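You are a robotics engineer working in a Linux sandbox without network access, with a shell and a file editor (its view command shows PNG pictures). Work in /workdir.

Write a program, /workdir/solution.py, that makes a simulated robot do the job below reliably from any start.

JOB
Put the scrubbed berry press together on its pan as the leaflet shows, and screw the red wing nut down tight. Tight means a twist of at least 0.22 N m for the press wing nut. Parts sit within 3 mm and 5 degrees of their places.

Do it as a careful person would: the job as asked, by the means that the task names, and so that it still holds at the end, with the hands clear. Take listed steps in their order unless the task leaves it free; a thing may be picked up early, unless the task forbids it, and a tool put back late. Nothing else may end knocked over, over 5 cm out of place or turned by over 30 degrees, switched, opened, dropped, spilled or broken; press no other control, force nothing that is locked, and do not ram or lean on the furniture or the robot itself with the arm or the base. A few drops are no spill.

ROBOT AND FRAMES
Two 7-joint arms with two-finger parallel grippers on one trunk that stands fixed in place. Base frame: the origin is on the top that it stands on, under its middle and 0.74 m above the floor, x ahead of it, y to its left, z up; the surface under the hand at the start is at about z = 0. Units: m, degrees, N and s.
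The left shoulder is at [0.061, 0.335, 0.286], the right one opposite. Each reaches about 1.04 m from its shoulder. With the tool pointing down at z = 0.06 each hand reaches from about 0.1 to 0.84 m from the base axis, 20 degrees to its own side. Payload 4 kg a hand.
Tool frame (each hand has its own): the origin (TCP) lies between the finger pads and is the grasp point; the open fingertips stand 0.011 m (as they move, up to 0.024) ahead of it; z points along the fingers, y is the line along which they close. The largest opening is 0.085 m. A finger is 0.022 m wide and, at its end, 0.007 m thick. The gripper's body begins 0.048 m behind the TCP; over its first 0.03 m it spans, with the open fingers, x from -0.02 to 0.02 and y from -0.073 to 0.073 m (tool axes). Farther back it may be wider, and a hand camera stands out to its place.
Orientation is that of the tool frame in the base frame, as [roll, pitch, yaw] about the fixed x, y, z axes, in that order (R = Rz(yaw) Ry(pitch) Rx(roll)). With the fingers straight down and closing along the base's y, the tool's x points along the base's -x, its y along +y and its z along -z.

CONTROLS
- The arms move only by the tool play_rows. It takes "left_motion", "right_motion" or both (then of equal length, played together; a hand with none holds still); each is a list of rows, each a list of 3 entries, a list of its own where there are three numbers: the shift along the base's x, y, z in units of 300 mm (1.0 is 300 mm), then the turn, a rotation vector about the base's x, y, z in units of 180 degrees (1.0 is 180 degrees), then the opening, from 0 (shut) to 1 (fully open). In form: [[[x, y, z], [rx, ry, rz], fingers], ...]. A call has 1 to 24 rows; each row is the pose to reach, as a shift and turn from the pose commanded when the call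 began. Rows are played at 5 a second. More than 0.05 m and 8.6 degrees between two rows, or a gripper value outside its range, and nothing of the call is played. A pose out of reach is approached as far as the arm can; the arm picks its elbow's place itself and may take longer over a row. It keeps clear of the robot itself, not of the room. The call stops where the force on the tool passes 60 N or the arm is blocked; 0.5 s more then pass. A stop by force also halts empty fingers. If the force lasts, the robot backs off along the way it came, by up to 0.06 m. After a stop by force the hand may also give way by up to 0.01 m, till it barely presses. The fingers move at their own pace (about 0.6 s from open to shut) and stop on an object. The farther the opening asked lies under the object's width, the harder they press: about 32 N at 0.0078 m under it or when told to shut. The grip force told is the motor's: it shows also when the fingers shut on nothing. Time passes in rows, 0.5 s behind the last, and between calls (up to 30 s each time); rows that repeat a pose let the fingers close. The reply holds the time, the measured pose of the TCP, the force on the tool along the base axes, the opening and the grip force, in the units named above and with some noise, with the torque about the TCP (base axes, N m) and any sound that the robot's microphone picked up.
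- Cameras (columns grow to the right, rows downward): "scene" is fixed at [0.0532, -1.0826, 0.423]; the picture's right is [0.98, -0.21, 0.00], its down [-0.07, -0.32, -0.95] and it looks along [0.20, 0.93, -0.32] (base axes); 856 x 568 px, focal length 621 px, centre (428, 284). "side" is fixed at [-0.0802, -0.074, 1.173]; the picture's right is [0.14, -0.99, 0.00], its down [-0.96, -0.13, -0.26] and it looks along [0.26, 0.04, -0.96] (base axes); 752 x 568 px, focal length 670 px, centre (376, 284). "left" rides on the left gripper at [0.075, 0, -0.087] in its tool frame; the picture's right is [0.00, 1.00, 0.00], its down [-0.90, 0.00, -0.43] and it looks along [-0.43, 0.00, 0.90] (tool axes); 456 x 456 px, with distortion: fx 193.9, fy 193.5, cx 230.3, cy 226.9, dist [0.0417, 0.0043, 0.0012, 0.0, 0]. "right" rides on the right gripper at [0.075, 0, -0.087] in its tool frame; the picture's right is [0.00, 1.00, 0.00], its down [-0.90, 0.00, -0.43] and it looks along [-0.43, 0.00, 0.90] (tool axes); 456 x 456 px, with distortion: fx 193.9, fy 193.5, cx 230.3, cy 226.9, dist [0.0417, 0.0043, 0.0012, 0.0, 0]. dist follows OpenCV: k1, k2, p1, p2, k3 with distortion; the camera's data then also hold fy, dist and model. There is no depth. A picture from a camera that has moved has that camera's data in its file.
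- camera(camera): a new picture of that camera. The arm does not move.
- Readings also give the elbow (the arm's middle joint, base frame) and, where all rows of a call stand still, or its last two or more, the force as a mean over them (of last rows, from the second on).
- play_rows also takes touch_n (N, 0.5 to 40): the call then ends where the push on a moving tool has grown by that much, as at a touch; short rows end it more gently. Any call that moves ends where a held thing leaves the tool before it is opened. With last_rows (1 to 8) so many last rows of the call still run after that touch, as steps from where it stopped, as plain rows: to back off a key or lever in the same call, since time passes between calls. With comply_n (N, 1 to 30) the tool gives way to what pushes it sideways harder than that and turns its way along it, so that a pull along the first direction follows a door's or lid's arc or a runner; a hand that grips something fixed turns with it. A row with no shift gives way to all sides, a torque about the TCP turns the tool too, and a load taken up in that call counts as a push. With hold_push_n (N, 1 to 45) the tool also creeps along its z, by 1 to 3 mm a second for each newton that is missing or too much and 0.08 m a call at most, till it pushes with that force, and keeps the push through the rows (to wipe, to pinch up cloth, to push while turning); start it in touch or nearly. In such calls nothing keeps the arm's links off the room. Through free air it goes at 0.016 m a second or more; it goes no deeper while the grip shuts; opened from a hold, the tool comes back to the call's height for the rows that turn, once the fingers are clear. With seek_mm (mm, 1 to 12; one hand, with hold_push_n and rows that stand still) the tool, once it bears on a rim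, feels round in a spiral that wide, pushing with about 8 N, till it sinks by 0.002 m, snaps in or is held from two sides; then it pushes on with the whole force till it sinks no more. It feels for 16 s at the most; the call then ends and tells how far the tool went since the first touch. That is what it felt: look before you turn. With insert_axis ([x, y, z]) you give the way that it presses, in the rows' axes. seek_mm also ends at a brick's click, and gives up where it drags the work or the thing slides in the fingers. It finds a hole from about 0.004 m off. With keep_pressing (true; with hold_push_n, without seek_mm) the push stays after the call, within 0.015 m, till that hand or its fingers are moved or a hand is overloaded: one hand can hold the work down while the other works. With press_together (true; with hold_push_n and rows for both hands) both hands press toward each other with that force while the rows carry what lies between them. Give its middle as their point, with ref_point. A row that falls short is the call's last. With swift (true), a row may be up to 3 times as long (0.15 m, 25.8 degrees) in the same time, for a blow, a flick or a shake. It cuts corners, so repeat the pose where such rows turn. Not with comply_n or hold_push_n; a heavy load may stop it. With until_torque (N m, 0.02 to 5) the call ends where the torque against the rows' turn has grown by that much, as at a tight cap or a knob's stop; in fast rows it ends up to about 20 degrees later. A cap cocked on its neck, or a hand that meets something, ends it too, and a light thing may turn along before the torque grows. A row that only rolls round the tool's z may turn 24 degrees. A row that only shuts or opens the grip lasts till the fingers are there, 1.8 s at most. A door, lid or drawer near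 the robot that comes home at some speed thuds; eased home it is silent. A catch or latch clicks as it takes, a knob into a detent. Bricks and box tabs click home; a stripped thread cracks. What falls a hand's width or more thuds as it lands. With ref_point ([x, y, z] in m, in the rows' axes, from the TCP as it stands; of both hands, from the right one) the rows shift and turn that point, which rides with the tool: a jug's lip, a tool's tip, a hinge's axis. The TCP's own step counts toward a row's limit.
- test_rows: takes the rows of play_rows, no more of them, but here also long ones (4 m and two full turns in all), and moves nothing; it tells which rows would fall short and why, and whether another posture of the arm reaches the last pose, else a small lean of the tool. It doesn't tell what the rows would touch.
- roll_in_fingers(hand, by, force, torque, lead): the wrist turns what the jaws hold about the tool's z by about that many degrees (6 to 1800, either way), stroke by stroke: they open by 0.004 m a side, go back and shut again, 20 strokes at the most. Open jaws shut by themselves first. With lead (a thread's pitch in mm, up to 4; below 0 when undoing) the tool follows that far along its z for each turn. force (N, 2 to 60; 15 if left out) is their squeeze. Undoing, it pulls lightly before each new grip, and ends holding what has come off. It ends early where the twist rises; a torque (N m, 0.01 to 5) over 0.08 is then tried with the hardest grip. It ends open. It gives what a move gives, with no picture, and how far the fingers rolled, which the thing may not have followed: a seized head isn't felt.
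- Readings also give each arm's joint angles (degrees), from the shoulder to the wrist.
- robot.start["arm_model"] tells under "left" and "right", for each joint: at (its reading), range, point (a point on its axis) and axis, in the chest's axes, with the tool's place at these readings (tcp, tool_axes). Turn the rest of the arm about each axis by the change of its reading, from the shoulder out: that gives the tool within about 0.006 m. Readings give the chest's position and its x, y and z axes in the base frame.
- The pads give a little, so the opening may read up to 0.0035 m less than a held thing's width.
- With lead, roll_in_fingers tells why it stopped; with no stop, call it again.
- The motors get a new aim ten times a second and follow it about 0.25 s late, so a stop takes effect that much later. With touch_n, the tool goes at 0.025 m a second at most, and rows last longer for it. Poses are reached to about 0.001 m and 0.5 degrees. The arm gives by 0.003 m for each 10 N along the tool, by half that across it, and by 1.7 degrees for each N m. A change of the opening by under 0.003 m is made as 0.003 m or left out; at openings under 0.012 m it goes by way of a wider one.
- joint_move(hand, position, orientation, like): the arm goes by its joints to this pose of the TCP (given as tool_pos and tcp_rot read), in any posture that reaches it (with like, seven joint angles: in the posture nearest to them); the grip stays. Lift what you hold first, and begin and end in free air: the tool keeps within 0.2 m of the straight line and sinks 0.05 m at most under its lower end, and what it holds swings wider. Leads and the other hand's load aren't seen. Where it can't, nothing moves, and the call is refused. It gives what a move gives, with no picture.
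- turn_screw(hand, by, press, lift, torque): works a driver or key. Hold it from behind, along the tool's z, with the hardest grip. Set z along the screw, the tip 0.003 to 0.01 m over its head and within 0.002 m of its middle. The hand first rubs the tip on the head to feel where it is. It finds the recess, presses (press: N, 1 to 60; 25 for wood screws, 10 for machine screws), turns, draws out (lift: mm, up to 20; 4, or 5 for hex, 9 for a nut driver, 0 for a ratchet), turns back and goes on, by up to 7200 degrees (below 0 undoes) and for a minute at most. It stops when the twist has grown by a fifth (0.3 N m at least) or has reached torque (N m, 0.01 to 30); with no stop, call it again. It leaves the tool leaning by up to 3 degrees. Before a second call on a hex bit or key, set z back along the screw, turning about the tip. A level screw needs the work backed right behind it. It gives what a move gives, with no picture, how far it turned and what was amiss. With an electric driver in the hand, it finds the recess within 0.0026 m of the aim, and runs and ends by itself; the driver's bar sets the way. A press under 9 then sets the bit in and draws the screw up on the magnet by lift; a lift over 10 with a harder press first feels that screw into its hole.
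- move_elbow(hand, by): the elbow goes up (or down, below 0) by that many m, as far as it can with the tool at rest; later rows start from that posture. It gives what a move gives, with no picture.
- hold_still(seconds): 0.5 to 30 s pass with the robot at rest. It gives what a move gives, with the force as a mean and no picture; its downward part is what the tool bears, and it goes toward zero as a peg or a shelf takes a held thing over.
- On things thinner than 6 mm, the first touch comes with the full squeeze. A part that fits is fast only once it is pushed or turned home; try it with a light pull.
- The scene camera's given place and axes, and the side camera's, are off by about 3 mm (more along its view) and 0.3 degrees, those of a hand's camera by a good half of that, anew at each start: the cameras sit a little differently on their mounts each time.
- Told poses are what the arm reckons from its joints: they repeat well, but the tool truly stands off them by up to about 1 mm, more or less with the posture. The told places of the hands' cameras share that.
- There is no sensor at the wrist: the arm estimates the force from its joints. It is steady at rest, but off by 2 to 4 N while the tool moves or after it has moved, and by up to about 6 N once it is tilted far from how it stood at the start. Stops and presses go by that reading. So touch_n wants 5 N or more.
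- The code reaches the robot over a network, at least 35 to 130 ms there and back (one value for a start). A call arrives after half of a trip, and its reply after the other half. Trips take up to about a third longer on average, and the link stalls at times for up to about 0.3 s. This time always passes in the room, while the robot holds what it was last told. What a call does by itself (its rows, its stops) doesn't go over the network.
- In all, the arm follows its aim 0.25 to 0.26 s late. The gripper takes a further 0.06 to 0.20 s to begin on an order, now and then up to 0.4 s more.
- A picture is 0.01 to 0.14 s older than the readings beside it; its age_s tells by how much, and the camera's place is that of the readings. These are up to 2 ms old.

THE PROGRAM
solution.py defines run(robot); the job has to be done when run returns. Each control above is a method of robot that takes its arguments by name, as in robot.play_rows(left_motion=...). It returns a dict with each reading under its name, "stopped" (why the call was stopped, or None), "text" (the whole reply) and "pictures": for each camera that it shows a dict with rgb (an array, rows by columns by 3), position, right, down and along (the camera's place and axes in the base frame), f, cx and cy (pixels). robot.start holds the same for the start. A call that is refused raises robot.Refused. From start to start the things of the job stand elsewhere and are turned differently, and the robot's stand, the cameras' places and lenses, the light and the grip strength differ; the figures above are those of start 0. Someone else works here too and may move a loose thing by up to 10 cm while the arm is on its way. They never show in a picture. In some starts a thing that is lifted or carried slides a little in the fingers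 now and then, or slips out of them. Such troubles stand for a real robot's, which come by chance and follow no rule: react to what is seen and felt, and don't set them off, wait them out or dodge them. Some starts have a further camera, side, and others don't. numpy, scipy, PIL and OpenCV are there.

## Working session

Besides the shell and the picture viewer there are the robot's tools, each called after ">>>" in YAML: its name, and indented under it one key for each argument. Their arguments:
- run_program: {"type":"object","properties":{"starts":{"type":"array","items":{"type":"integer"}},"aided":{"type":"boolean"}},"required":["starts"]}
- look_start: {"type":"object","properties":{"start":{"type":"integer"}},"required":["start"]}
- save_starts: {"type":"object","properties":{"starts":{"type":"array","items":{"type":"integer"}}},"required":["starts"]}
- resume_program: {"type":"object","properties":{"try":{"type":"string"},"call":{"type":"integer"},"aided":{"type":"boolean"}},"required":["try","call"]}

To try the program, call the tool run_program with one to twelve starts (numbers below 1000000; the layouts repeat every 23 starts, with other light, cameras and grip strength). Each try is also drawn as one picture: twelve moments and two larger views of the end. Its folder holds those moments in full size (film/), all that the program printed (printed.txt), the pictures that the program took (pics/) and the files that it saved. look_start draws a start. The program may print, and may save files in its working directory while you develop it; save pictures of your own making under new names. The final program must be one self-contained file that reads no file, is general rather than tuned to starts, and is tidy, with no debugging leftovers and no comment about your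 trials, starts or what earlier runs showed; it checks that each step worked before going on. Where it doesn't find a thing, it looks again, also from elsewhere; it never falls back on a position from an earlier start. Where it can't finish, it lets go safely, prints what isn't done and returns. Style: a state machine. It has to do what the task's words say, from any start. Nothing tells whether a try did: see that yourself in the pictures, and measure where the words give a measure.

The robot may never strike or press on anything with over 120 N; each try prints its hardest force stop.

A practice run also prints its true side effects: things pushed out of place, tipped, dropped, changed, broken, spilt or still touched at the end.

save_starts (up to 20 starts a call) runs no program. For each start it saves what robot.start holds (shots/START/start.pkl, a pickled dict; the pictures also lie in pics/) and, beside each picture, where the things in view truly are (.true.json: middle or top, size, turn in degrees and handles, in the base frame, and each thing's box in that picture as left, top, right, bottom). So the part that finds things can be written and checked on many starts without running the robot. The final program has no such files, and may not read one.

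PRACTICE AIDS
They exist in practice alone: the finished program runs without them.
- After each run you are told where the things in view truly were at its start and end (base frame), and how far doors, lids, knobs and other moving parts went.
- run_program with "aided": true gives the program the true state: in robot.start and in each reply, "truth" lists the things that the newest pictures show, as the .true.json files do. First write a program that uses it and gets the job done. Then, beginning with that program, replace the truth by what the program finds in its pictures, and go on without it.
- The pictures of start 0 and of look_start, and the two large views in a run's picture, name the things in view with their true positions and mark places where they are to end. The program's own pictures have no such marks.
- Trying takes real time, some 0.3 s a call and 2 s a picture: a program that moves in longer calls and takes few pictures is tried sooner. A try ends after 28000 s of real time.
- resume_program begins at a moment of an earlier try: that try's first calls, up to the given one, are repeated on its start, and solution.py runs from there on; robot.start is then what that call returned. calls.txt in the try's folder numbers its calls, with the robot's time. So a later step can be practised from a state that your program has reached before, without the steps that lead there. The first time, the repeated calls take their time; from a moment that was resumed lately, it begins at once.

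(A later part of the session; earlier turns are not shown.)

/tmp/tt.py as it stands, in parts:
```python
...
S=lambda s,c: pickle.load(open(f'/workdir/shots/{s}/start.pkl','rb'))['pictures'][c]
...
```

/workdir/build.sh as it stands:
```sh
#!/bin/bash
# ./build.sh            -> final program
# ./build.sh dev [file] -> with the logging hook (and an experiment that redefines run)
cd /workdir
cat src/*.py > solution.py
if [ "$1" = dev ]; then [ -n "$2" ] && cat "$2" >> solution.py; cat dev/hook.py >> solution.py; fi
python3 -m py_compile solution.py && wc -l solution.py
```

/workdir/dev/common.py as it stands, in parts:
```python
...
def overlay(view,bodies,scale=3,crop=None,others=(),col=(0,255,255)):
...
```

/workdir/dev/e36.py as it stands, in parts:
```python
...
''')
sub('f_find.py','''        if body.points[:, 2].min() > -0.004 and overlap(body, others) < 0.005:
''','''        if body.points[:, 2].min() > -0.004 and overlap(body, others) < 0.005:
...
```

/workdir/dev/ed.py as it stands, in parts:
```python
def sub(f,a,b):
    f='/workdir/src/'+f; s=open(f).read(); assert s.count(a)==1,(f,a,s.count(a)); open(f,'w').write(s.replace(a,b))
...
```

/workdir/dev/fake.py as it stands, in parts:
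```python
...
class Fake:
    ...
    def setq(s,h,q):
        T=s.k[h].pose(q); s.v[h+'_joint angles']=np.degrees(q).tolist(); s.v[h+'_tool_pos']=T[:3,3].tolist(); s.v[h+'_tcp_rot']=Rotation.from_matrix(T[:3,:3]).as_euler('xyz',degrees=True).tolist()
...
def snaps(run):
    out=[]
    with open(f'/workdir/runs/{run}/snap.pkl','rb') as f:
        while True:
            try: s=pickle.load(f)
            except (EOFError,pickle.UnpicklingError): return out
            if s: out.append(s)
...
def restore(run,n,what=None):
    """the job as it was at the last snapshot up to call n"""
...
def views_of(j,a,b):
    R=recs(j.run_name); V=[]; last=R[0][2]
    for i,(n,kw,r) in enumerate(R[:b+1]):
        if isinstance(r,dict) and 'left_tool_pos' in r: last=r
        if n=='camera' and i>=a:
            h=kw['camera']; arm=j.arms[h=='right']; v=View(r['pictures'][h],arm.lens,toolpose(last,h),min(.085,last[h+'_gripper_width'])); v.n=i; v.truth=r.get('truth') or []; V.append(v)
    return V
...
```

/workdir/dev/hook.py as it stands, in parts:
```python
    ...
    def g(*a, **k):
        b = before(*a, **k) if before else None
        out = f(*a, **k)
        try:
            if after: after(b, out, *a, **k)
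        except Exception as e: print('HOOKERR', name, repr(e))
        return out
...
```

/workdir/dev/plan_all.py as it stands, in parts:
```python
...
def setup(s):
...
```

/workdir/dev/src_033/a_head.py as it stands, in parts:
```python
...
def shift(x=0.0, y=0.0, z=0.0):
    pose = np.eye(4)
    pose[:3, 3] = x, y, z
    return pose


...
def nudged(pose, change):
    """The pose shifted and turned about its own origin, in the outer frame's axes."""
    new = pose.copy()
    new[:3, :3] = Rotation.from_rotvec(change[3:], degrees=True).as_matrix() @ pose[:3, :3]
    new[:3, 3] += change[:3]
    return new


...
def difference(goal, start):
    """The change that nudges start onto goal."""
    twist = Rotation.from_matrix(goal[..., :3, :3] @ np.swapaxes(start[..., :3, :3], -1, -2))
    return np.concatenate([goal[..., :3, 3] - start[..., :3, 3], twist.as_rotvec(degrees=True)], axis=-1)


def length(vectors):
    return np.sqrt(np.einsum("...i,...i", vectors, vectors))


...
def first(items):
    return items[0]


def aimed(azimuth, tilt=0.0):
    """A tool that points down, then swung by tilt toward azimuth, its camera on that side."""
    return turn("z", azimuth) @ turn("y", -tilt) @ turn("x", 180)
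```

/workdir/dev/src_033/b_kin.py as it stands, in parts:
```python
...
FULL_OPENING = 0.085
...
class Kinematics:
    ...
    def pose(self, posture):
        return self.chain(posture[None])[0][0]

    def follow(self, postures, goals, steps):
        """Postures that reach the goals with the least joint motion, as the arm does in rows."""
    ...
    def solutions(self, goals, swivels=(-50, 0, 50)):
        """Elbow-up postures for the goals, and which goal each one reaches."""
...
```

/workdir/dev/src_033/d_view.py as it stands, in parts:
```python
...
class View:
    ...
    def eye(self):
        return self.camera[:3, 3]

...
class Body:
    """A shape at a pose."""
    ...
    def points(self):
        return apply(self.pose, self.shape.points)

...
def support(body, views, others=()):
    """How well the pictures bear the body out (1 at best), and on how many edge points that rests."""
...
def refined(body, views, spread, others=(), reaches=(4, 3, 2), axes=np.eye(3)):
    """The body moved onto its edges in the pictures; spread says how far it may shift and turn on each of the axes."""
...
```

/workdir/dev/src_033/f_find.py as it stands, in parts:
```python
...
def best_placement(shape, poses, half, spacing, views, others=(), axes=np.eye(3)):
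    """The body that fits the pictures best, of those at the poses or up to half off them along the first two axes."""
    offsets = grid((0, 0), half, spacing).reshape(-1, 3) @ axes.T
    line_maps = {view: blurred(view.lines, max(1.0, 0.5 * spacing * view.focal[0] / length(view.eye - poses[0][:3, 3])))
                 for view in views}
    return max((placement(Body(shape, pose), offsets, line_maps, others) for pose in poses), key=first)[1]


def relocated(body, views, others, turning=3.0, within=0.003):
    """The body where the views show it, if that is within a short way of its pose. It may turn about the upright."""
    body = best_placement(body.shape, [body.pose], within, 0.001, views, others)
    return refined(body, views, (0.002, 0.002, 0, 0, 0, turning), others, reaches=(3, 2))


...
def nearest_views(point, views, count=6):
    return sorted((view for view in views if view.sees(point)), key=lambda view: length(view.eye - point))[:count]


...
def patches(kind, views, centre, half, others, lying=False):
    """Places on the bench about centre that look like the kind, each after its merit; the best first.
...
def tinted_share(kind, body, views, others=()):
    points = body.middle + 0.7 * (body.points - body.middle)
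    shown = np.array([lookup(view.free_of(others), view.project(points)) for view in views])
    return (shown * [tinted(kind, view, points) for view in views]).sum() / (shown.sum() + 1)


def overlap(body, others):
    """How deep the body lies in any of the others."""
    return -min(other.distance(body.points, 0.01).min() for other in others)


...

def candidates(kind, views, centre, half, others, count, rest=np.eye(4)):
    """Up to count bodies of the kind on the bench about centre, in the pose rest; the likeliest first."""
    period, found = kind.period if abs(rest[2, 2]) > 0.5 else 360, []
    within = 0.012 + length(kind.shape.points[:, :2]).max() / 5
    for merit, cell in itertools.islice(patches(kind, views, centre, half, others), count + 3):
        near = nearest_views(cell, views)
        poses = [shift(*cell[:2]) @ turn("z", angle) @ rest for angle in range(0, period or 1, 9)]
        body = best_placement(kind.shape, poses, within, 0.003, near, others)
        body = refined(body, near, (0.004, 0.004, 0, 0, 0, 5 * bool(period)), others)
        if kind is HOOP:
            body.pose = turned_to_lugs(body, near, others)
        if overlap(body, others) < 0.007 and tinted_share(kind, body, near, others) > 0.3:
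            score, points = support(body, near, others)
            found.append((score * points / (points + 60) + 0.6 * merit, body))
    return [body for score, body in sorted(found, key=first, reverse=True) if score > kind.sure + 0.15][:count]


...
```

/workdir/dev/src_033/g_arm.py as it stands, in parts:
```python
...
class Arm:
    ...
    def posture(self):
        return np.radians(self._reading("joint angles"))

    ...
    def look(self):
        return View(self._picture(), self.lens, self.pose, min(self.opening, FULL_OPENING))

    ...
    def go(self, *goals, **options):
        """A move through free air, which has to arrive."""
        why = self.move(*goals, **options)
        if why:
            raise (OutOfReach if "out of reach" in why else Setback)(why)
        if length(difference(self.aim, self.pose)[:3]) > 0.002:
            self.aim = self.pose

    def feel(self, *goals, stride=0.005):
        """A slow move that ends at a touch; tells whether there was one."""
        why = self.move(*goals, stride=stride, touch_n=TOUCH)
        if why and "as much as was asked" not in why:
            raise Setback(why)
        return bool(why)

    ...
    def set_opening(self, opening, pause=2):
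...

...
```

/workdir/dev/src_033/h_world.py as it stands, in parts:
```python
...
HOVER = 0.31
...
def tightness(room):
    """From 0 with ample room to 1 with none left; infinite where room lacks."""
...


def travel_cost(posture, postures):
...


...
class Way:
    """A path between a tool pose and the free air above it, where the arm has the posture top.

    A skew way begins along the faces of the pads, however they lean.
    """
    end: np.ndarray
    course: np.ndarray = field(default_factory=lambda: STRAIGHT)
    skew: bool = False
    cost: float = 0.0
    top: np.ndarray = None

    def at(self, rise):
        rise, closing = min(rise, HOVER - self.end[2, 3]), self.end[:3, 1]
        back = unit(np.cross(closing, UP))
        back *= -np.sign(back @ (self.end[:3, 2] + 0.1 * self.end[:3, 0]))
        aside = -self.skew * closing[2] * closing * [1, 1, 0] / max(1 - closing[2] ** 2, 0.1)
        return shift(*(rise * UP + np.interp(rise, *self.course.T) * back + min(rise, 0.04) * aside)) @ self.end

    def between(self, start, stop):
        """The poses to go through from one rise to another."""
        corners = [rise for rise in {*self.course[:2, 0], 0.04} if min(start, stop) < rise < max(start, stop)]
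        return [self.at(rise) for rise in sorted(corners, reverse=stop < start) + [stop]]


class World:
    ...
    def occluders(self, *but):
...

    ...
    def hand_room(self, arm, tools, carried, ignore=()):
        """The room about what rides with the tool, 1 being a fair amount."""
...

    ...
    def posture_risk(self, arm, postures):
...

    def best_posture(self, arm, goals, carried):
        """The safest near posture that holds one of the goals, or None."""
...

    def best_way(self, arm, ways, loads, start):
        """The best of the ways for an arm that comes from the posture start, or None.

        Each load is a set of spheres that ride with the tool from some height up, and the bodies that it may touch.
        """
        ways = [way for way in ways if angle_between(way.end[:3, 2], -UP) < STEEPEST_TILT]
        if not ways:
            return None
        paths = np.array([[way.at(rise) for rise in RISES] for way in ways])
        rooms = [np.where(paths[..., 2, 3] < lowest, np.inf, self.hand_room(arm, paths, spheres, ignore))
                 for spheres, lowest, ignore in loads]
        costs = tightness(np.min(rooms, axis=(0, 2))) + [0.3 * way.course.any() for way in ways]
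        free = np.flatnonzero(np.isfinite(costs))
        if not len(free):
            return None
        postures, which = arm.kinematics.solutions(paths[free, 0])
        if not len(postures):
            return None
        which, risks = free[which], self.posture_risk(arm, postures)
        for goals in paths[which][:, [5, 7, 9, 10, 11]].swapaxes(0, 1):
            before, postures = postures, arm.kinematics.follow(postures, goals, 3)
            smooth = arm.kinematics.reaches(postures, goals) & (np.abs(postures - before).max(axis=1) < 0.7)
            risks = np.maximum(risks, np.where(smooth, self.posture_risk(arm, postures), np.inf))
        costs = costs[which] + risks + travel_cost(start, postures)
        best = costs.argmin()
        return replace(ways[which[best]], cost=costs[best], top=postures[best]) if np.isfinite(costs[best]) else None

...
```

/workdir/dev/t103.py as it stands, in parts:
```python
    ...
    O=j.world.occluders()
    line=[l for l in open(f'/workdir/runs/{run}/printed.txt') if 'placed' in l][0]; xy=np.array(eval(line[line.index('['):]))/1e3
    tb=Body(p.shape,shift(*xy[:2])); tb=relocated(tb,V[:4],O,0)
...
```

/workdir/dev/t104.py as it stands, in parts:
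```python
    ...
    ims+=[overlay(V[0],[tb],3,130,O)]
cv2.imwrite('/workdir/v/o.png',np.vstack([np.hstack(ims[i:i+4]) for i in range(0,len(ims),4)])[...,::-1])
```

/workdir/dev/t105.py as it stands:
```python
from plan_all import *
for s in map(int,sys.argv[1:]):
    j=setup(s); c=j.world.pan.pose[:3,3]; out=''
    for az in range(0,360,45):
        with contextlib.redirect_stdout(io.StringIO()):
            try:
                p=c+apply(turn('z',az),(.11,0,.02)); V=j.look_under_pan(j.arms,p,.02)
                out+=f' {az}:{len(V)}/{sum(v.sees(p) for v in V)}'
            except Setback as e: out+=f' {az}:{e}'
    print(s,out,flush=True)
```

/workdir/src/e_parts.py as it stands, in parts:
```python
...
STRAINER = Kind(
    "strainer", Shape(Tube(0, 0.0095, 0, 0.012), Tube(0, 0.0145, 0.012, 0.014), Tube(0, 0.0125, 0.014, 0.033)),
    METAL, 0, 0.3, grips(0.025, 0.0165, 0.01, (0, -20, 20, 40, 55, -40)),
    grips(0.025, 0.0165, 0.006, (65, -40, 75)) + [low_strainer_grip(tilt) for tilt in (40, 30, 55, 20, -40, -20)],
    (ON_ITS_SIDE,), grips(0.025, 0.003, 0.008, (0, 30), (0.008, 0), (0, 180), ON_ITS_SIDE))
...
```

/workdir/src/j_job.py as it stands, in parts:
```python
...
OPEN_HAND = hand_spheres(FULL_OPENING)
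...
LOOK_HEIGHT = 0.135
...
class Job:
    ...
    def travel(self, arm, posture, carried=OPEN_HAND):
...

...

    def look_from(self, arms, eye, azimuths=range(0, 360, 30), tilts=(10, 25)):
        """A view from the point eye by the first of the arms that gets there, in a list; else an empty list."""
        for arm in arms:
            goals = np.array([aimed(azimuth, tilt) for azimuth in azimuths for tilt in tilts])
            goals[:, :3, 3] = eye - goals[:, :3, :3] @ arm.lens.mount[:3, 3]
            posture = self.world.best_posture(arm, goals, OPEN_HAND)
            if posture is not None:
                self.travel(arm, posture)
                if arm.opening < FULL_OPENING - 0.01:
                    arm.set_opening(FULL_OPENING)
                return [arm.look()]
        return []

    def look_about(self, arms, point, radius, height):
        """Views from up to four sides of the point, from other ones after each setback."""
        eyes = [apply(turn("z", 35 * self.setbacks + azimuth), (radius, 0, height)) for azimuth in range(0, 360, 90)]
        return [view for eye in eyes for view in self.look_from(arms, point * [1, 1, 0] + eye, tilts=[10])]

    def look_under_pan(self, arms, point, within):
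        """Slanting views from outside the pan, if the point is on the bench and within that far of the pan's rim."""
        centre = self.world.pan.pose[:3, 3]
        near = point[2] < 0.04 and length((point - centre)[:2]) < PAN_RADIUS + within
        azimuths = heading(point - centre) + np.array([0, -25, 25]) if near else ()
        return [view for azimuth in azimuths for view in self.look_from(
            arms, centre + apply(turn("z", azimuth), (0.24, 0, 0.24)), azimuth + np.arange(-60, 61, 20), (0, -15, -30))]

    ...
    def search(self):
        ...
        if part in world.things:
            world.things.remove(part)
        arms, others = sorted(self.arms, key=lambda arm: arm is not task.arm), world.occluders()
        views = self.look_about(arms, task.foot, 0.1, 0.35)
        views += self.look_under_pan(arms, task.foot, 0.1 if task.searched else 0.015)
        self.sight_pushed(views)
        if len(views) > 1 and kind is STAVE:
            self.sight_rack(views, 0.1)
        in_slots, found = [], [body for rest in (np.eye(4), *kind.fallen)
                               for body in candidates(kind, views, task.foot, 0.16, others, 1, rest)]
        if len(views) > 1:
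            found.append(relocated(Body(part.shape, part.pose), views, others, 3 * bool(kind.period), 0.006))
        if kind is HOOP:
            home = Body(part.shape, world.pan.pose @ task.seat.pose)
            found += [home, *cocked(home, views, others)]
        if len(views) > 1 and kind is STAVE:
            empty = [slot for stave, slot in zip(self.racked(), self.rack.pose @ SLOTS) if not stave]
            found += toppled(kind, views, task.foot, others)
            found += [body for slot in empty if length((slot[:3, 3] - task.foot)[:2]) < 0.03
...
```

```bash
cd /workdir/dev; grep -n best_posture ../src/*.py *.py | head; cat > t107.py <<'EOF'
from fake import *
ims=[]
for s in (4,12,16,20,2):
    run=f'036_start{s}'; S=snaps(run)
    line=[l for l in open(f'/workdir/runs/{run}/printed.txt') if 'placed' in l][0]; xy=np.array(eval(line[line.index('['):]))/1e3
    shown=False
    for a,b in zip(S,S[1:]):
        if a['what']!='search': continue
        j=restore(run,a['n'],'search'); V=views_of(j,a['n']+1,b['n']); p=j.task.part
        low=[v for v in V if abs(v.eye[2]-.24)<.01]
        if not low: continue
        V=V[:V.index(low[-1])+1]
        if p in j.world.things: j.world.things.remove(p)
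        O=j.world.occluders()
        tb=Body(p.shape,shift(*xy[:2])); near=nearest_views(tb.middle,V); tb=relocated(tb,near,O,0)
        print(s,a['n'],len(V),'foot',round(length(xy[:2]-j.task.foot[:2]),3),'sup',np.round(support(tb,near,O),2),'tint',round(tinted_share(STRAINER,tb,near,O),2),
          [(float(round(m,2)),round(length((c-xy)[:2])*1e3)) for m,c in itertools.islice(patches(STRAINER,V,j.task.foot,.16,O),4)],
          [(float(round(m,2)),round(length((c-xy)[:2])*1e3)) for m,c in itertools.islice(patches(STRAINER,V,j.task.foot,.16,O,True),3)])
        if not shown and length(xy[:2]-j.task.foot[:2])<.12: ims+=[overlay(v,[tb],3,100,O) for v in low]+[np.zeros((300,300,3),np.uint8)]*(3-len(low)); shown=True
cv2.imwrite('/workdir/v/o.png',np.vstack([np.hstack(ims[i:i+3]) for i in range(0,len(ims),3)])[...,::-1])
EOF
python3 t107.py
```

```text
../src/h_world.py:102:    def best_posture(self, arm, goals, carried):
../src/j_job.py:122:            posture = self.world.best_posture(arm, goals, OPEN_HAND)
x2.py:32:        travel(world, arm, world.best_posture(arm, goals, hand), hand)
x2.py:40:            posture = world.best_posture(arm, camera_over(arm, eye, [az - 10, az, az + 10], tilt), hand)
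x2.py:49:            posture = world.best_posture(arm, goals, hand)
x3.py:17:    self.travel(arm, self.world.best_posture(arm, goals, OPEN_HAND))
x3.py:61:        q = j.world.best_posture(arm, g, OPEN_HAND)
x3_body.py:4:    self.travel(arm, self.world.best_posture(arm, goals, OPEN_HAND))
x3_body.py:48:        q = j.world.best_posture(arm, g, OPEN_HAND)
4 136 7 foot 0.221 sup [0. 0.] tint 0.0 [] [(0.49, 227), (0.31, 340), (0.27, 218)]
4 175 7 foot 0.085 sup [ 0.59 88.  ] tint 1.0 [(0.2, 14), (0.07, 107)] [(0.51, 16), (0.39, 231), (0.32, 69)]
12 142 7 foot 0.013 sup [ 0.42 83.  ] tint 1.0 [(0.26, 20), (0.22, 140), (0.13, 201), (0.12, 180)] [(0.46, 163), (0.44, 12), (0.32, 156)]
12 172 7 foot 0.085 sup [ 0.43 95.  ] tint 1.0 [(0.29, 19), (0.13, 214), (0.1, 183), (0.09, 31)] [(0.45, 163), (0.44, 13), (0.29, 264)]
12 274 7 foot 0.085 sup [ 0.38 99.  ] tint 1.0 [(0.28, 19), (0.11, 209), (0.09, 141), (0.09, 204)] [(0.44, 165), (0.43, 13), (0.28, 264)]
12 383 7 foot 0.085 sup [ 0.41 90.  ] tint 1.0 [(0.27, 19), (0.13, 148), (0.1, 179), (0.07, 214)] [(0.45, 165), (0.45, 13), (0.3, 169)]
16 168 7 foot 0.085 sup [  0.49 112.  ] tint 0.88 [(0.16, 14), (0.09, 211), (0.07, 231), (0.05, 177)] [(0.43, 15), (0.33, 188), (0.28, 46)]
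16 252 7 foot 0.011 sup [ 0.45 75.  ] tint 1.0 [(0.2, 15), (0.12, 187), (0.12, 123), (0.04, 145)] [(0.43, 16), (0.38, 191), (0.28, 89)]
16 278 7 foot 0.085 sup [  0.49 120.  ] tint 0.87 [(0.15, 14), (0.12, 218), (0.05, 116), (0.04, 218)] [(0.41, 12), (0.31, 188), (0.27, 45)]
16 386 7 foot 0.085 sup [  0.37 106.  ] tint 0.85 [(0.18, 14), (0.11, 208), (0.1, 187), (0.06, 169)] [(0.42, 12), (0.32, 188), (0.28, 45)]
16 475 7 foot 0.22 sup [0. 0.] tint 0.0 [(0.3, 215), (0.17, 387), (0.14, 184), (0.13, 242)] [(0.46, 215), (0.4, 222), (0.34, 293)]
20 144 7 foot 0.014 sup [ 0.42 89.  ] tint 1.0 [(0.21, 12), (0.17, 122), (0.15, 100), (0.11, 117)] [(0.46, 119), (0.45, 14), (0.38, 111)]
20 171 7 foot 0.085 sup [ 0.51 99.  ] tint 1.0 [(0.18, 15), (0.13, 107), (0.06, 110), (0.06, 249)] [(0.43, 17), (0.38, 119), (0.32, 115)]
20 280 7 foot 0.085 sup [ 0.51 77.  ] tint 1.0 [(0.17, 14), (0.08, 117), (0.03, 118), (0.03, 131)] [(0.45, 17), (0.37, 119), (0.28, 74)]
20 368 7 foot 0.091 sup [ 0.08 49.  ] tint 0.96 [(0.17, 91), (0.13, 116), (0.12, 133), (0.11, 15)] [(0.45, 108), (0.44, 28), (0.36, 107)]
20 394 7 foot 0.085 sup [ 0.4 70. ] tint 1.0 [(0.17, 14), (0.12, 108), (0.06, 89), (0.05, 131)] [(0.47, 17), (0.41, 117), (0.31, 115)]
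2 103 7 foot 0.003 sup [  0.48 174.  ] tint 0.99 [(0.53, 8), (0.33, 174), (0.32, 149), (0.15, 158)] [(0.62, 7), (0.44, 89), (0.42, 186)]
2 132 7 foot 0.003 sup [  0.4 149. ] tint 0.98 [(0.51, 8), (0.43, 168), (0.3, 143), (0.15, 158)] [(0.63, 7), (0.44, 89), (0.4, 189)]
```

View /workdir/v/o.png

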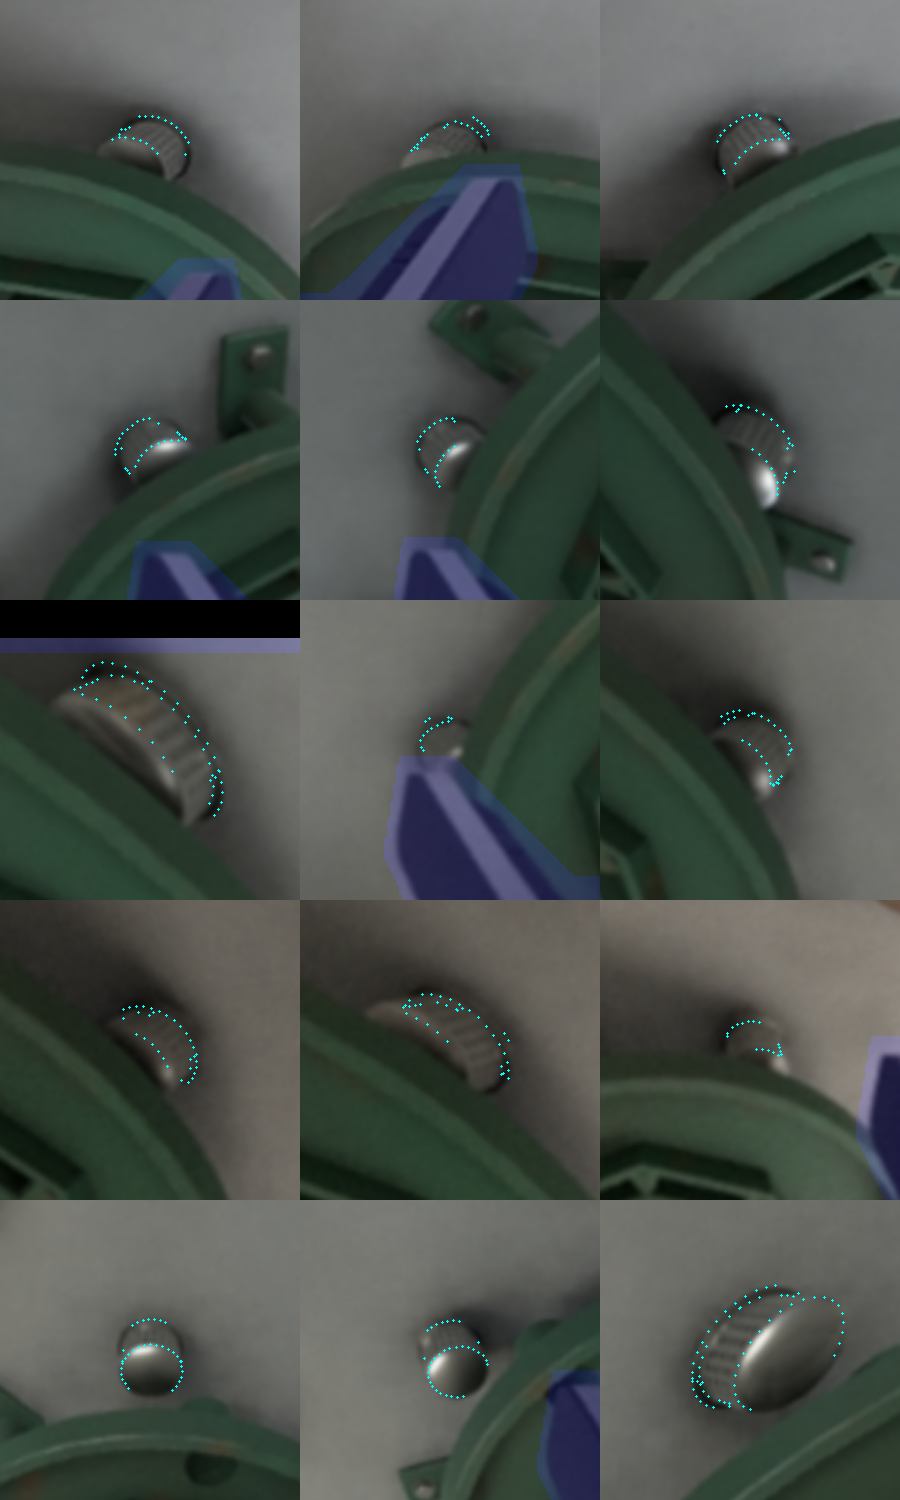

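```bash
cd /workdir/dev; cat > t108.py <<'EOF'
from fake import *
T,F=[],[]
for run in sys.argv[1:]:
    S=snaps(run)
    line=[l for l in open(f'/workdir/runs/{run}/printed.txt') if 'placed' in l][0]; xy=np.array(eval(line[line.index('['):]))/1e3
    for a,b in zip(S,S[1:]):
        if a['what']!='search': continue
        j=restore(run,a['n'],'search'); V=views_of(j,a['n']+1,b['n']); p=j.task.part; kind=p.kind
        low=[v for v in V if abs(v.eye[2]-.24)<.01]
        V=V[:V.index(low[-1])+1] if low else [v for v in V[:4] if abs(v.eye[2]-.35)<.01]
        if p in j.world.things: j.world.things.remove(p)
        others=j.world.occluders(); within=0.012+length(kind.shape.points[:,:2]).max()/5
        for merit,cell in itertools.islice(patches(kind,V,j.task.foot,.16,others),4):
            near=nearest_views(cell,V)
            if not near: continue
            body=best_placement(kind.shape,[shift(*cell[:2])],within,.003,near,others); body=refined(body,near,(.004,.004,0,0,0,0),others)
            if overlap(body,others)<.007 and tinted_share(kind,body,near,others)>.3:
                s,n=support(body,near,others); s2,n2=support(body,V,others); e=length((body.middle-xy)[:2])
                (T if e<.02 else F).append((round(s*n/(n+60)+.6*merit,2),round(s2*n2/(n2+20),2),round(e*1e3),bool(low)))
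print('TRUE',sorted([tuple(map(float,t)) for t in T])); print('FALSE',len(F),sorted([tuple(map(float,t)) for t in F],key=lambda t:-t[1])[:12])
EOF
python3 t108.py 036_start{4,12,16} 035_start{1,4} > /tmp/a.txt 2>&1 & python3 t108.py 036_start{20,2} 035_start{7,12,20} > /tmp/b.txt 2>&1; wait; cat /tmp/a.txt /tmp/b.txt
```

```text
TRUE [(0.23, 0.27, 7.0, 0.0), (0.27, 0.29, 7.0, 0.0), (0.3, 0.3, 9.0, 0.0), (0.34, 0.26, 8.0, 1.0), (0.36, 0.31, 1.0, 1.0), (0.37, 0.24, 11.0, 0.0), (0.37, 0.25, 1.0, 1.0), (0.39, 0.34, 1.0, 0.0), (0.4, 0.27, 1.0, 1.0), (0.4, 0.32, 1.0, 0.0), (0.41, 0.27, 1.0, 0.0), (0.41, 0.28, 0.0, 1.0), (0.42, 0.36, 1.0, 1.0), (0.42, 0.43, 1.0, 1.0), (0.42, 0.45, 0.0, 1.0), (0.43, 0.23, 1.0, 0.0), (0.44, 0.3, 1.0, 0.0), (0.47, 0.5, 0.0, 1.0), (0.48, 0.29, 1.0, 0.0), (0.53, 0.33, 1.0, 0.0)]
FALSE 98 [(0.2, 0.19, 21.0, 0.0), (0.17, 0.16, 96.0, 0.0), (0.21, 0.16, 169.0, 1.0), (0.19, 0.15, 167.0, 0.0), (0.15, 0.15, 464.0, 0.0), (0.16, 0.15, 395.0, 0.0), (0.18, 0.14, 744.0, 0.0), (0.28, 0.14, 256.0, 0.0), (0.17, 0.13, 280.0, 0.0), (0.14, 0.13, 455.0, 0.0), (0.24, 0.13, 239.0, 0.0), (0.18, 0.13, 248.0, 0.0)]
TRUE [(0.17, 0.16, 10.0, 1.0), (0.3, 0.27, 1.0, 0.0), (0.31, 0.28, 1.0, 0.0), (0.33, 0.23, 0.0, 0.0), (0.36, 0.34, 8.0, 1.0), (0.37, 0.27, 8.0, 1.0), (0.38, 0.3, 0.0, 0.0), (0.39, 0.4, 8.0, 1.0), (0.4, 0.34, 1.0, 0.0), (0.41, 0.35, 0.0, 0.0), (0.42, 0.43, 0.0, 0.0), (0.43, 0.35, 0.0, 0.0), (0.43, 0.35, 0.0, 0.0), (0.43, 0.4, 0.0, 0.0), (0.44, 0.44, 2.0, 1.0), (0.44, 0.47, 0.0, 0.0), (0.46, 0.35, 1.0, 0.0), (0.46, 0.49, 1.0, 0.0), (0.56, 0.41, 1.0, 0.0), (0.58, 0.3, 3.0, 0.0), (0.61, 0.38, 3.0, 1.0), (0.67, 0.43, 3.0, 1.0)]
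FALSE 120 [(0.21, 0.21, 129.0, 1.0), (0.2, 0.2, 130.0, 1.0), (0.27, 0.2, 122.0, 1.0), (0.18, 0.19, 753.0, 0.0), (0.18, 0.13, 440.0, 0.0), (0.28, 0.13, 48.0, 0.0), (0.21, 0.12, 446.0, 0.0), (0.16, 0.12, 469.0, 0.0), (0.17, 0.12, 292.0, 0.0), (0.21, 0.12, 268.0, 0.0), (0.13, 0.12, 101.0, 0.0), (0.14, 0.11, 140.0, 0.0)]
```

```bash
cd /workdir/dev; cat > e43.py <<'EOF'
from ed import *
between('j_job.py','    def look_from(self','    def look_about(self','''    def look_from(self, arms, eye, azimuths=range(0, 360, 30), tilts=(10, 25)):
        """A view from the point eye by the first of the arms that gets there, in a list; else an empty list.

        To an eye that is low among the things the hand dips straight down, with a wide berth.
        """
        low = eye[2] < HOVER
        for arm in arms:
            goals = np.array([aimed(azimuth, tilt) for azimuth in azimuths for tilt in tilts])
            goals[:, :3, 3] = eye - goals[:, :3, :3] @ arm.lens.mount[:3, 3]
            ways = [Way(goal, hover=HOVER if low else goal[2, 3]) for goal in goals]
            way = self.world.best_way(arm, ways, [(OPEN_HAND + [0, 0, 0, 0.012 * low], 0, ())], arm.posture)
            if way:
                self.travel(arm, way.top)
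                if arm.opening < FULL_OPENING - 0.01:
                    arm.set_opening(FULL_OPENING)
                if not low:
                    return [arm.look()]
                arm.go(way.at(max(LOOK_HEIGHT - way.end[2, 3], 0.005)))
                arm.feel(way.end)
                view = arm.look()
                arm.go(way.at(1))
                return [view]
        return []

''')
sub('j_job.py','''(0.24, 0, 0.24)), azimuth + np.arange(-60, 61, 20), (0, -15, -30))]''','''(0.26, 0, 0.21)), azimuth + np.arange(-40, 41, 20), (-15, -30))]''')
between('h_world.py','    def best_posture(self','    def best_way(self','')
sub('h_world.py','''    """A path between a tool pose and the free air above it, where the arm has the posture top.''','''    """A path between a tool pose and the free air at the height hover, where the arm has the posture top.''')
sub('h_world.py','''    top: np.ndarray = None
''','''    top: np.ndarray = None
    hover: float = HOVER
''')
sub('h_world.py','min(rise, HOVER - self.end[2, 3])','min(rise, self.hover - self.end[2, 3])')
sub('f_find.py','''def candidates(kind, views, centre, half, others, count, rest=np.eye(4)):
    """Up to count bodies of the kind on the bench about centre, in the pose rest; the likeliest first."""''','''def candidates(kind, views, centre, half, others, count, rest=np.eye(4), margin=0.15):
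    """Up to count bodies of the kind on the bench about centre, in the pose rest; the likeliest first.

    Their scores are over what is sure for the kind by the margin.
    """''')
sub('f_find.py','score > kind.sure + 0.15][:count]','score > kind.sure + margin][:count]')
sub('j_job.py','''        in_slots, found = [], [body for rest in (np.eye(4), *kind.fallen)
                               for body in candidates(kind, views, task.foot, 0.16, others, 1, rest)]
''','''        in_slots, margin = [], 0.03 if task.searched else 0.15
        found = [body for rest in (np.eye(4), *kind.fallen)
                 for body in candidates(kind, views, task.foot, 0.16, others, 1, rest, margin)]
''')
EOF
python3 e43.py; awk 'length>120{print FILENAME": "FNR}' ../src/*.py
cat > t109.py <<'EOF'
"""old and new choice of look postures"""
from plan_all import *
def old(w,arm,goals,carried):
    postures,which=arm.kinematics.solutions(goals)
    if not len(postures): return None
    costs=tightness(w.hand_room(arm,goals,carried))[which]+w.posture_risk(arm,postures)+travel_cost(arm.posture,postures)
    return postures[costs.argmin()] if np.isfinite(costs.min()) else None
rng=np.random.default_rng(0); same=diff=0; ta=tb=0
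for s in (1,4,17):
    j=setup(s); c=j.world.pan.pose[:3,3]
    for k in range(25):
        arm=j.arms[k%2]; eye=c+[rng.uniform(-.2,.2),arm.side*rng.uniform(-.1,.45),rng.choice([.33,.35,.42])]
        goals=np.array([aimed(a,t) for a in range(0,360,30) for t in (10,25)]); goals[:,:3,3]=eye-goals[:,:3,:3]@arm.lens.mount[:3,3]
        t=time.time(); a=old(j.world,arm,goals,OPEN_HAND); ta+=time.time()-t
        t=time.time(); w=j.world.best_way(arm,[Way(g,hover=g[2,3]) for g in goals],[(OPEN_HAND,0,())],arm.posture); tb+=time.time()-t
        if (a is None and w is None) or (a is not None and w and np.abs(a-w.top).max()<.01): same+=1
        else: diff+=1; print(s,k,a is None,w is None,a is not None and w and np.round(np.degrees(a-w.top)))
print(same,diff,ta,tb)
EOF
python3 t109.py; cat >> fake.py <<'EOF'
def _play(s,**kw):
    h='left' if 'left_motion' in kw else 'right'; a=s.job.arms[h=='right']; r=kw[h+'_motion'][-1]
    goal=nudged(a.aim,np.r_[np.array(r[0])*.3,np.array(r[1])*180]); q=a.posture[None]
    for t in np.linspace(0,1,8)[1:]: q=s.k[h].follow(q,nudged(a.pose,t*difference(goal,a.pose))[None],4)
    s.setq(h,q[0]); return dict(s.v,stopped=None)
Fake.play_rows=_play
EOF
sed -i 's/j=setup(s); c=j.world.pan.pose\[:3,3\]; out=/j=setup(s); j.readings.robot.job=j; c=j.world.pan.pose[:3,3]; out=/' t105.py; python3 t105.py 1 4 12 17
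```

```text
75 0 1.1582427024841309 5.461442708969116
1  0:3/3 45:3/3 90:3/3 135:3/3 180:2/2 225:0/0 270:2/2 315:3/3
4  0:3/3 45:3/3 90:2/2 135:1/1 180:2/2 225:3/3 270:3/3 315:3/3
12  0:1/1 45:2/2 90:3/3 135:3/3 180:3/3 225:3/3 270:3/3 315:3/3
17  0:2/2 45:3/3 90:2/2 135:1/1 180:2/2 225:3/3 270:3/3 315:3/3
```

```bash
cd /workdir; ./build.sh dev dev/x13.py
```

```text
2382 solution.py
```

>>> run_program:
  starts: [12,16,20,21,5,11]
  aided: true

```text
start 12: the program ran to its end; ended at 580 s after 278 calls; force stops 0; side effects: none; picture: runs/037_start12/film.png
truly, at the start (base frame, m): outlet strainer middle [0.17, -0.156, 0.018], turned -106.0 degrees; drain plate middle [0.341, -0.305, 0.01], turned 123.0 degrees; wooden press plate middle [0.245, -0.466, 0.015], turned 77.0 degrees; spacer block middle [0.441, -0.115, 0.011], turned 179.0 degrees; spacer block middle [0.1, -0.043, 0.011], turned 57.0 degrees; spacer block middle [0.219, -0.307, 0.011], turned -22.0 degrees; thrust collar middle [0.521, -0.474, 0.005], turned 132.0 degrees; oak stave middle [0.263, 0.222, 0.054], turned -117.0 degrees; oak stave middle [0.304, 0.201, 0.054], turned -117.0 degrees; oak stave middle [0.345, 0.18, 0.054], turned -117.0 degrees; oak stave middle [0.386, 0.16, 0.054], turned -117.0 degrees; oak stave middle [0.233, 0.163, 0.054], turned -117.0 degrees; oak stave middle [0.274, 0.142, 0.054], turned -117.0 degrees; oak stave middle [0.315, 0.121, 0.054], turned -117.0 degrees; oak stave middle [0.356, 0.101, 0.054], turned -117.0 degrees; basket hoop middle [0.271, 0.424, 0.022], turned 56.0 degrees
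truly, at the end (base frame, m): outlet strainer middle [0.225, -0.025, 0.061], turned 88.0 degrees; drain plate middle [0.341, -0.305, 0.01], turned 123.0 degrees; wooden press plate middle [0.245, -0.466, 0.015], turned 77.0 degrees; spacer block middle [0.441, -0.115, 0.011], turned 179.0 degrees; spacer block middle [0.1, -0.043, 0.011], turned 57.0 degrees; spacer block middle [0.219, -0.307, 0.011], turned -22.0 degrees; thrust collar middle [0.521, -0.474, 0.005], turned 132.0 degrees; oak stave middle [0.263, 0.222, 0.054], turned -117.0 degrees; oak stave middle [0.304, 0.201, 0.054], turned -117.0 degrees; oak stave middle [0.345, 0.18, 0.054], turned -117.0 degrees; oak stave middle [0.386, 0.16, 0.054], turned -117.0 degrees; oak stave middle [0.233, 0.163, 0.054], turned -117.0 degrees; oak stave middle [0.274, 0.142, 0.054], turned -117.0 degrees; oak stave middle [0.315, 0.121, 0.054], turned -117.0 degrees; oak stave middle [0.356, 0.101, 0.054], turned -117.0 degrees; basket hoop middle [0.271, 0.424, 0.022], turned 56.0 degrees

start 16: the program ran to its end; ended at 567 s after 275 calls; force stops 0; side effects: none; picture: runs/037_start16/film.png
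truly, at the start (base frame, m): outlet strainer middle [0.199, -0.389, 0.018], turned -59.0 degrees; drain plate middle [0.29, -0.287, 0.01], turned -130.0 degrees; wooden press plate middle [0.323, -0.484, 0.015], turned -106.0 degrees; spacer block middle [0.167, -0.035, 0.011], turned 117.0 degrees; spacer block middle [0.494, -0.276, 0.011], turned 50.0 degrees; spacer block middle [0.113, -0.124, 0.011], turned 123.0 degrees; thrust collar middle [0.459, -0.188, 0.005], turned -48.0 degrees; oak stave middle [0.184, 0.231, 0.054], turned -90.0 degrees; oak stave middle [0.23, 0.231, 0.054], turned -90.0 degrees; oak stave middle [0.276, 0.231, 0.054], turned -90.0 degrees; oak stave middle [0.322, 0.231, 0.054], turned -90.0 degrees; oak stave middle [0.183, 0.165, 0.054], turned -90.0 degrees; oak stave middle [0.229, 0.165, 0.054], turned -90.0 degrees; oak stave middle [0.275, 0.165, 0.054], turned -90.0 degrees; oak stave middle [0.321, 0.165, 0.054], turned -90.0 degrees; basket hoop middle [0.251, 0.387, 0.022], turned -177.0 degrees
truly, at the end (base frame, m): outlet strainer middle [0.225, -0.025, 0.061], turned -146.0 degrees; drain plate middle [0.29, -0.287, 0.01], turned -130.0 degrees; wooden press plate middle [0.323, -0.484, 0.015], turned -106.0 degrees; spacer block middle [0.167, -0.035, 0.011], turned 117.0 degrees; spacer block middle [0.494, -0.276, 0.011], turned 50.0 degrees; spacer block middle [0.113, -0.124, 0.011], turned 123.0 degrees; thrust collar middle [0.459, -0.188, 0.005], turned -48.0 degrees; oak stave middle [0.184, 0.231, 0.054], turned -90.0 degrees; oak stave middle [0.23, 0.231, 0.054], turned -90.0 degrees; oak stave middle [0.276, 0.231, 0.054], turned -90.0 degrees; oak stave middle [0.322, 0.231, 0.054], turned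 -90.0 degrees; oak stave middle [0.183, 0.165, 0.054], turned -90.0 degrees; oak stave middle [0.229, 0.165, 0.054], turned -90.0 degrees; oak stave middle [0.275, 0.165, 0.054], turned -90.0 degrees; oak stave middle [0.321, 0.165, 0.054], turned -90.0 degrees; basket hoop middle [0.251, 0.387, 0.022], turned -177.0 degrees

start 20: the program ran to its end; ended at 761 s after 364 calls; force stops 0; side effects: none; picture: runs/037_start20/film.png
truly, at the start (base frame, m): outlet strainer middle [0.256, -0.198, 0.018], turned 45.0 degrees; drain plate middle [0.149, -0.038, 0.01], turned -16.0 degrees; wooden press plate middle [0.162, -0.182, 0.015], turned -162.0 degrees; spacer block middle [0.28, -0.032, 0.011], turned 119.0 degrees; spacer block middle [0.427, -0.004, 0.011], turned 65.0 degrees; spacer block middle [0.387, -0.215, 0.011], turned 126.0 degrees; thrust collar middle [0.53, -0.123, 0.005], turned 131.0 degrees; oak stave middle [0.272, 0.402, 0.054], turned -94.0 degrees; oak stave middle [0.317, 0.399, 0.054], turned -94.0 degrees; oak stave middle [0.363, 0.396, 0.054], turned -94.0 degrees; oak stave middle [0.409, 0.392, 0.054], turned -94.0 degrees; oak stave middle [0.267, 0.336, 0.054], turned -94.0 degrees; oak stave middle [0.313, 0.333, 0.054], turned -94.0 degrees; oak stave middle [0.359, 0.33, 0.054], turned -94.0 degrees; oak stave middle [0.405, 0.327, 0.054], turned -94.0 degrees; basket hoop middle [0.418, 0.62, 0.022], turned -35.0 degrees
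truly, at the end (base frame, m): outlet strainer middle [0.224, 0.174, 0.061], turned 46.0 degrees; drain plate middle [0.149, -0.038, 0.01], turned -16.0 degrees; wooden press plate middle [0.162, -0.182, 0.015], turned -162.0 degrees; spacer block middle [0.28, -0.032, 0.011], turned 119.0 degrees; spacer block middle [0.427, -0.004, 0.011], turned 65.0 degrees; spacer block middle [0.387, -0.215, 0.011], turned 126.0 degrees; thrust collar middle [0.53, -0.123, 0.005], turned 131.0 degrees; oak stave middle [0.272, 0.402, 0.054], turned -94.0 degrees; oak stave middle [0.317, 0.399, 0.054], turned -94.0 degrees; oak stave middle [0.363, 0.396, 0.054], turned -94.0 degrees; oak stave middle [0.409, 0.392, 0.054], turned -94.0 degrees; oak stave middle [0.267, 0.336, 0.054], turned -94.0 degrees; oak stave middle [0.313, 0.333, 0.054], turned -94.0 degrees; oak stave middle [0.359, 0.33, 0.054], turned -94.0 degrees; oak stave middle [0.405, 0.327, 0.054], turned -94.0 degrees; basket hoop middle [0.418, 0.62, 0.022], turned -35.0 degrees

start 21: the program ran to its end; ended at 471 s after 217 calls; force stops 0; side effects: none; picture: runs/037_start21/film.png
truly, at the start (base frame, m): outlet strainer middle [0.107, 0.034, 0.018], turned 107.0 degrees; drain plate middle [0.357, -0.386, 0.01], turned 130.0 degrees; wooden press plate middle [0.163, -0.216, 0.015], turned -157.0 degrees; spacer block middle [0.206, -0.418, 0.011], turned -140.0 degrees; spacer block middle [0.605, -0.365, 0.011], turned -148.0 degrees; spacer block middle [0.152, -0.081, 0.011], turned 28.0 degrees; thrust collar middle [0.356, -0.21, 0.005], turned 109.0 degrees; oak stave middle [0.282, 0.314, 0.054], turned -86.0 degrees; oak stave middle [0.328, 0.318, 0.054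], turned -86.0 degrees; oak stave middle [0.374, 0.321, 0.054], turned -86.0 degrees; oak stave middle [0.42, 0.325, 0.054], turned -86.0 degrees; oak stave middle [0.287, 0.248, 0.054], turned -86.0 degrees; oak stave middle [0.333, 0.252, 0.054], turned -86.0 degrees; oak stave middle [0.379, 0.255, 0.054], turned -86.0 degrees; oak stave middle [0.425, 0.259, 0.054], turned -86.0 degrees; basket hoop middle [0.425, 0.46, 0.022], turned -161.0 degrees
truly, at the end (base frame, m): outlet strainer middle [0.225, 0.025, 0.061], turned -59.0 degrees; drain plate middle [0.357, -0.386, 0.01], turned 130.0 degrees; wooden press plate middle [0.163, -0.216, 0.015], turned -157.0 degrees; spacer block middle [0.206, -0.418, 0.011], turned -140.0 degrees; spacer block middle [0.605, -0.365, 0.011], turned -148.0 degrees; spacer block middle [0.152, -0.081, 0.011], turned 28.0 degrees; thrust collar middle [0.356, -0.21, 0.005], turned 109.0 degrees; oak stave middle [0.282, 0.314, 0.054], turned -86.0 degrees; oak stave middle [0.328, 0.318, 0.054], turned -86.0 degrees; oak stave middle [0.374, 0.321, 0.054], turned -86.0 degrees; oak stave middle [0.42, 0.325, 0.054], turned -86.0 degrees; oak stave middle [0.287, 0.248, 0.054], turned -86.0 degrees; oak stave middle [0.333, 0.252, 0.054], turned -86.0 degrees; oak stave middle [0.379, 0.255, 0.054], turned -86.0 degrees; oak stave middle [0.425, 0.259, 0.054], turned -86.0 degrees; basket hoop middle [0.425, 0.46, 0.022], turned -161.0 degrees

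start 5: the program ran to its end; ended at 212 s after 99 calls; force stops 0; side effects: none; picture: runs/037_start5/film.png
truly, at the start (base frame, m): outlet strainer middle [0.477, 0.059, 0.018], turned 63.0 degrees; drain plate middle [0.06, -0.195, 0.01], turned 84.0 degrees; wooden press plate middle [0.369, -0.35, 0.015], turned 43.0 degrees; spacer block middle [0.333, -0.186, 0.011], turned -112.0 degrees; spacer block middle [0.189, 0.001, 0.011], turned -167.0 degrees; spacer block middle [0.229, -0.1, 0.011], turned -179.0 degrees; thrust collar middle [0.418, -0.112, 0.005], turned 163.0 degrees; oak stave middle [0.334, 0.313, 0.054], turned -92.0 degrees; oak stave middle [0.38, 0.312, 0.054], turned -92.0 degrees; oak stave middle [0.426, 0.31, 0.054], turned -92.0 degrees; oak stave middle [0.472, 0.309, 0.054], turned -92.0 degrees; oak stave middle [0.332, 0.247, 0.054], turned -92.0 degrees; oak stave middle [0.378, 0.246, 0.054], turned -92.0 degrees; oak stave middle [0.424, 0.244, 0.054], turned -92.0 degrees; oak stave middle [0.47, 0.243, 0.054], turned -92.0 degrees; basket hoop middle [0.207, 0.549, 0.022], turned 119.0 degrees
truly, at the end (base frame, m): outlet strainer middle [0.224, 0.075, 0.061], turned 108.0 degrees; drain plate middle [0.06, -0.195, 0.01], turned 84.0 degrees; wooden press plate middle [0.369, -0.35, 0.015], turned 43.0 degrees; spacer block middle [0.333, -0.186, 0.011], turned -112.0 degrees; spacer block middle [0.189, 0.001, 0.011], turned -167.0 degrees; spacer block middle [0.229, -0.1, 0.011], turned -179.0 degrees; thrust collar middle [0.418, -0.112, 0.005], turned 163.0 degrees; oak stave middle [0.334, 0.313, 0.054], turned -92.0 degrees; oak stave middle [0.38, 0.312, 0.054], turned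 -92.0 degrees; oak stave middle [0.426, 0.31, 0.054], turned -92.0 degrees; oak stave middle [0.472, 0.309, 0.054], turned -92.0 degrees; oak stave middle [0.332, 0.247, 0.054], turned -92.0 degrees; oak stave middle [0.378, 0.246, 0.054], turned -92.0 degrees; oak stave middle [0.424, 0.244, 0.054], turned -92.0 degrees; oak stave middle [0.47, 0.243, 0.054], turned -92.0 degrees; basket hoop middle [0.207, 0.549, 0.022], turned 119.0 degrees

start 11: the program ran to its end; ended at 661 s after 306 calls; force stops 0; side effects: none; picture: runs/037_start11/film.png
truly, at the start (base frame, m): outlet strainer middle [0.449, -0.141, 0.018], turned -162.0 degrees; drain plate middle [0.18, -0.311, 0.01], turned 178.0 degrees; wooden press plate middle [0.409, -0.538, 0.015], turned -115.0 degrees; spacer block middle [0.105, -0.068, 0.011], turned -144.0 degrees; spacer block middle [0.215, -0.505, 0.011], turned 44.0 degrees; spacer block middle [0.316, -0.398, 0.011], turned -44.0 degrees; thrust collar middle [0.321, -0.249, 0.005], turned 5.0 degrees; oak stave middle [0.139, 0.095, 0.054], turned -75.0 degrees; oak stave middle [0.183, 0.107, 0.054], turned -75.0 degrees; oak stave middle [0.228, 0.119, 0.054], turned -75.0 degrees; oak stave middle [0.272, 0.131, 0.054], turned -75.0 degrees; oak stave middle [0.156, 0.031, 0.054], turned -75.0 degrees; oak stave middle [0.201, 0.044, 0.054], turned -75.0 degrees; oak stave middle [0.245, 0.056, 0.054], turned -75.0 degrees; oak stave middle [0.29, 0.068, 0.054], turned -75.0 degrees; basket hoop middle [0.358, 0.266, 0.022], turned 96.0 degrees
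truly, at the end (base frame, m): outlet strainer middle [0.175, -0.124, 0.061], turned -87.0 degrees; drain plate middle [0.18, -0.311, 0.01], turned 178.0 degrees; wooden press plate middle [0.409, -0.538, 0.015], turned -115.0 degrees; spacer block middle [0.085, -0.15, 0.011], turned -150.0 degrees; spacer block middle [0.215, -0.505, 0.011], turned 44.0 degrees; spacer block middle [0.316, -0.398, 0.011], turned -44.0 degrees; thrust collar middle [0.321, -0.249, 0.005], turned 5.0 degrees; oak stave middle [0.139, 0.095, 0.054], turned -75.0 degrees; oak stave middle [0.183, 0.107, 0.054], turned -75.0 degrees; oak stave middle [0.228, 0.119, 0.054], turned -75.0 degrees; oak stave middle [0.272, 0.131, 0.054], turned -75.0 degrees; oak stave middle [0.156, 0.031, 0.054], turned -75.0 degrees; oak stave middle [0.201, 0.044, 0.054], turned -75.0 degrees; oak stave middle [0.245, 0.056, 0.054], turned -75.0 degrees; oak stave middle [0.29, 0.068, 0.054], turned -75.0 degrees; basket hoop middle [0.358, 0.266, 0.022], turned 96.0 degrees
```

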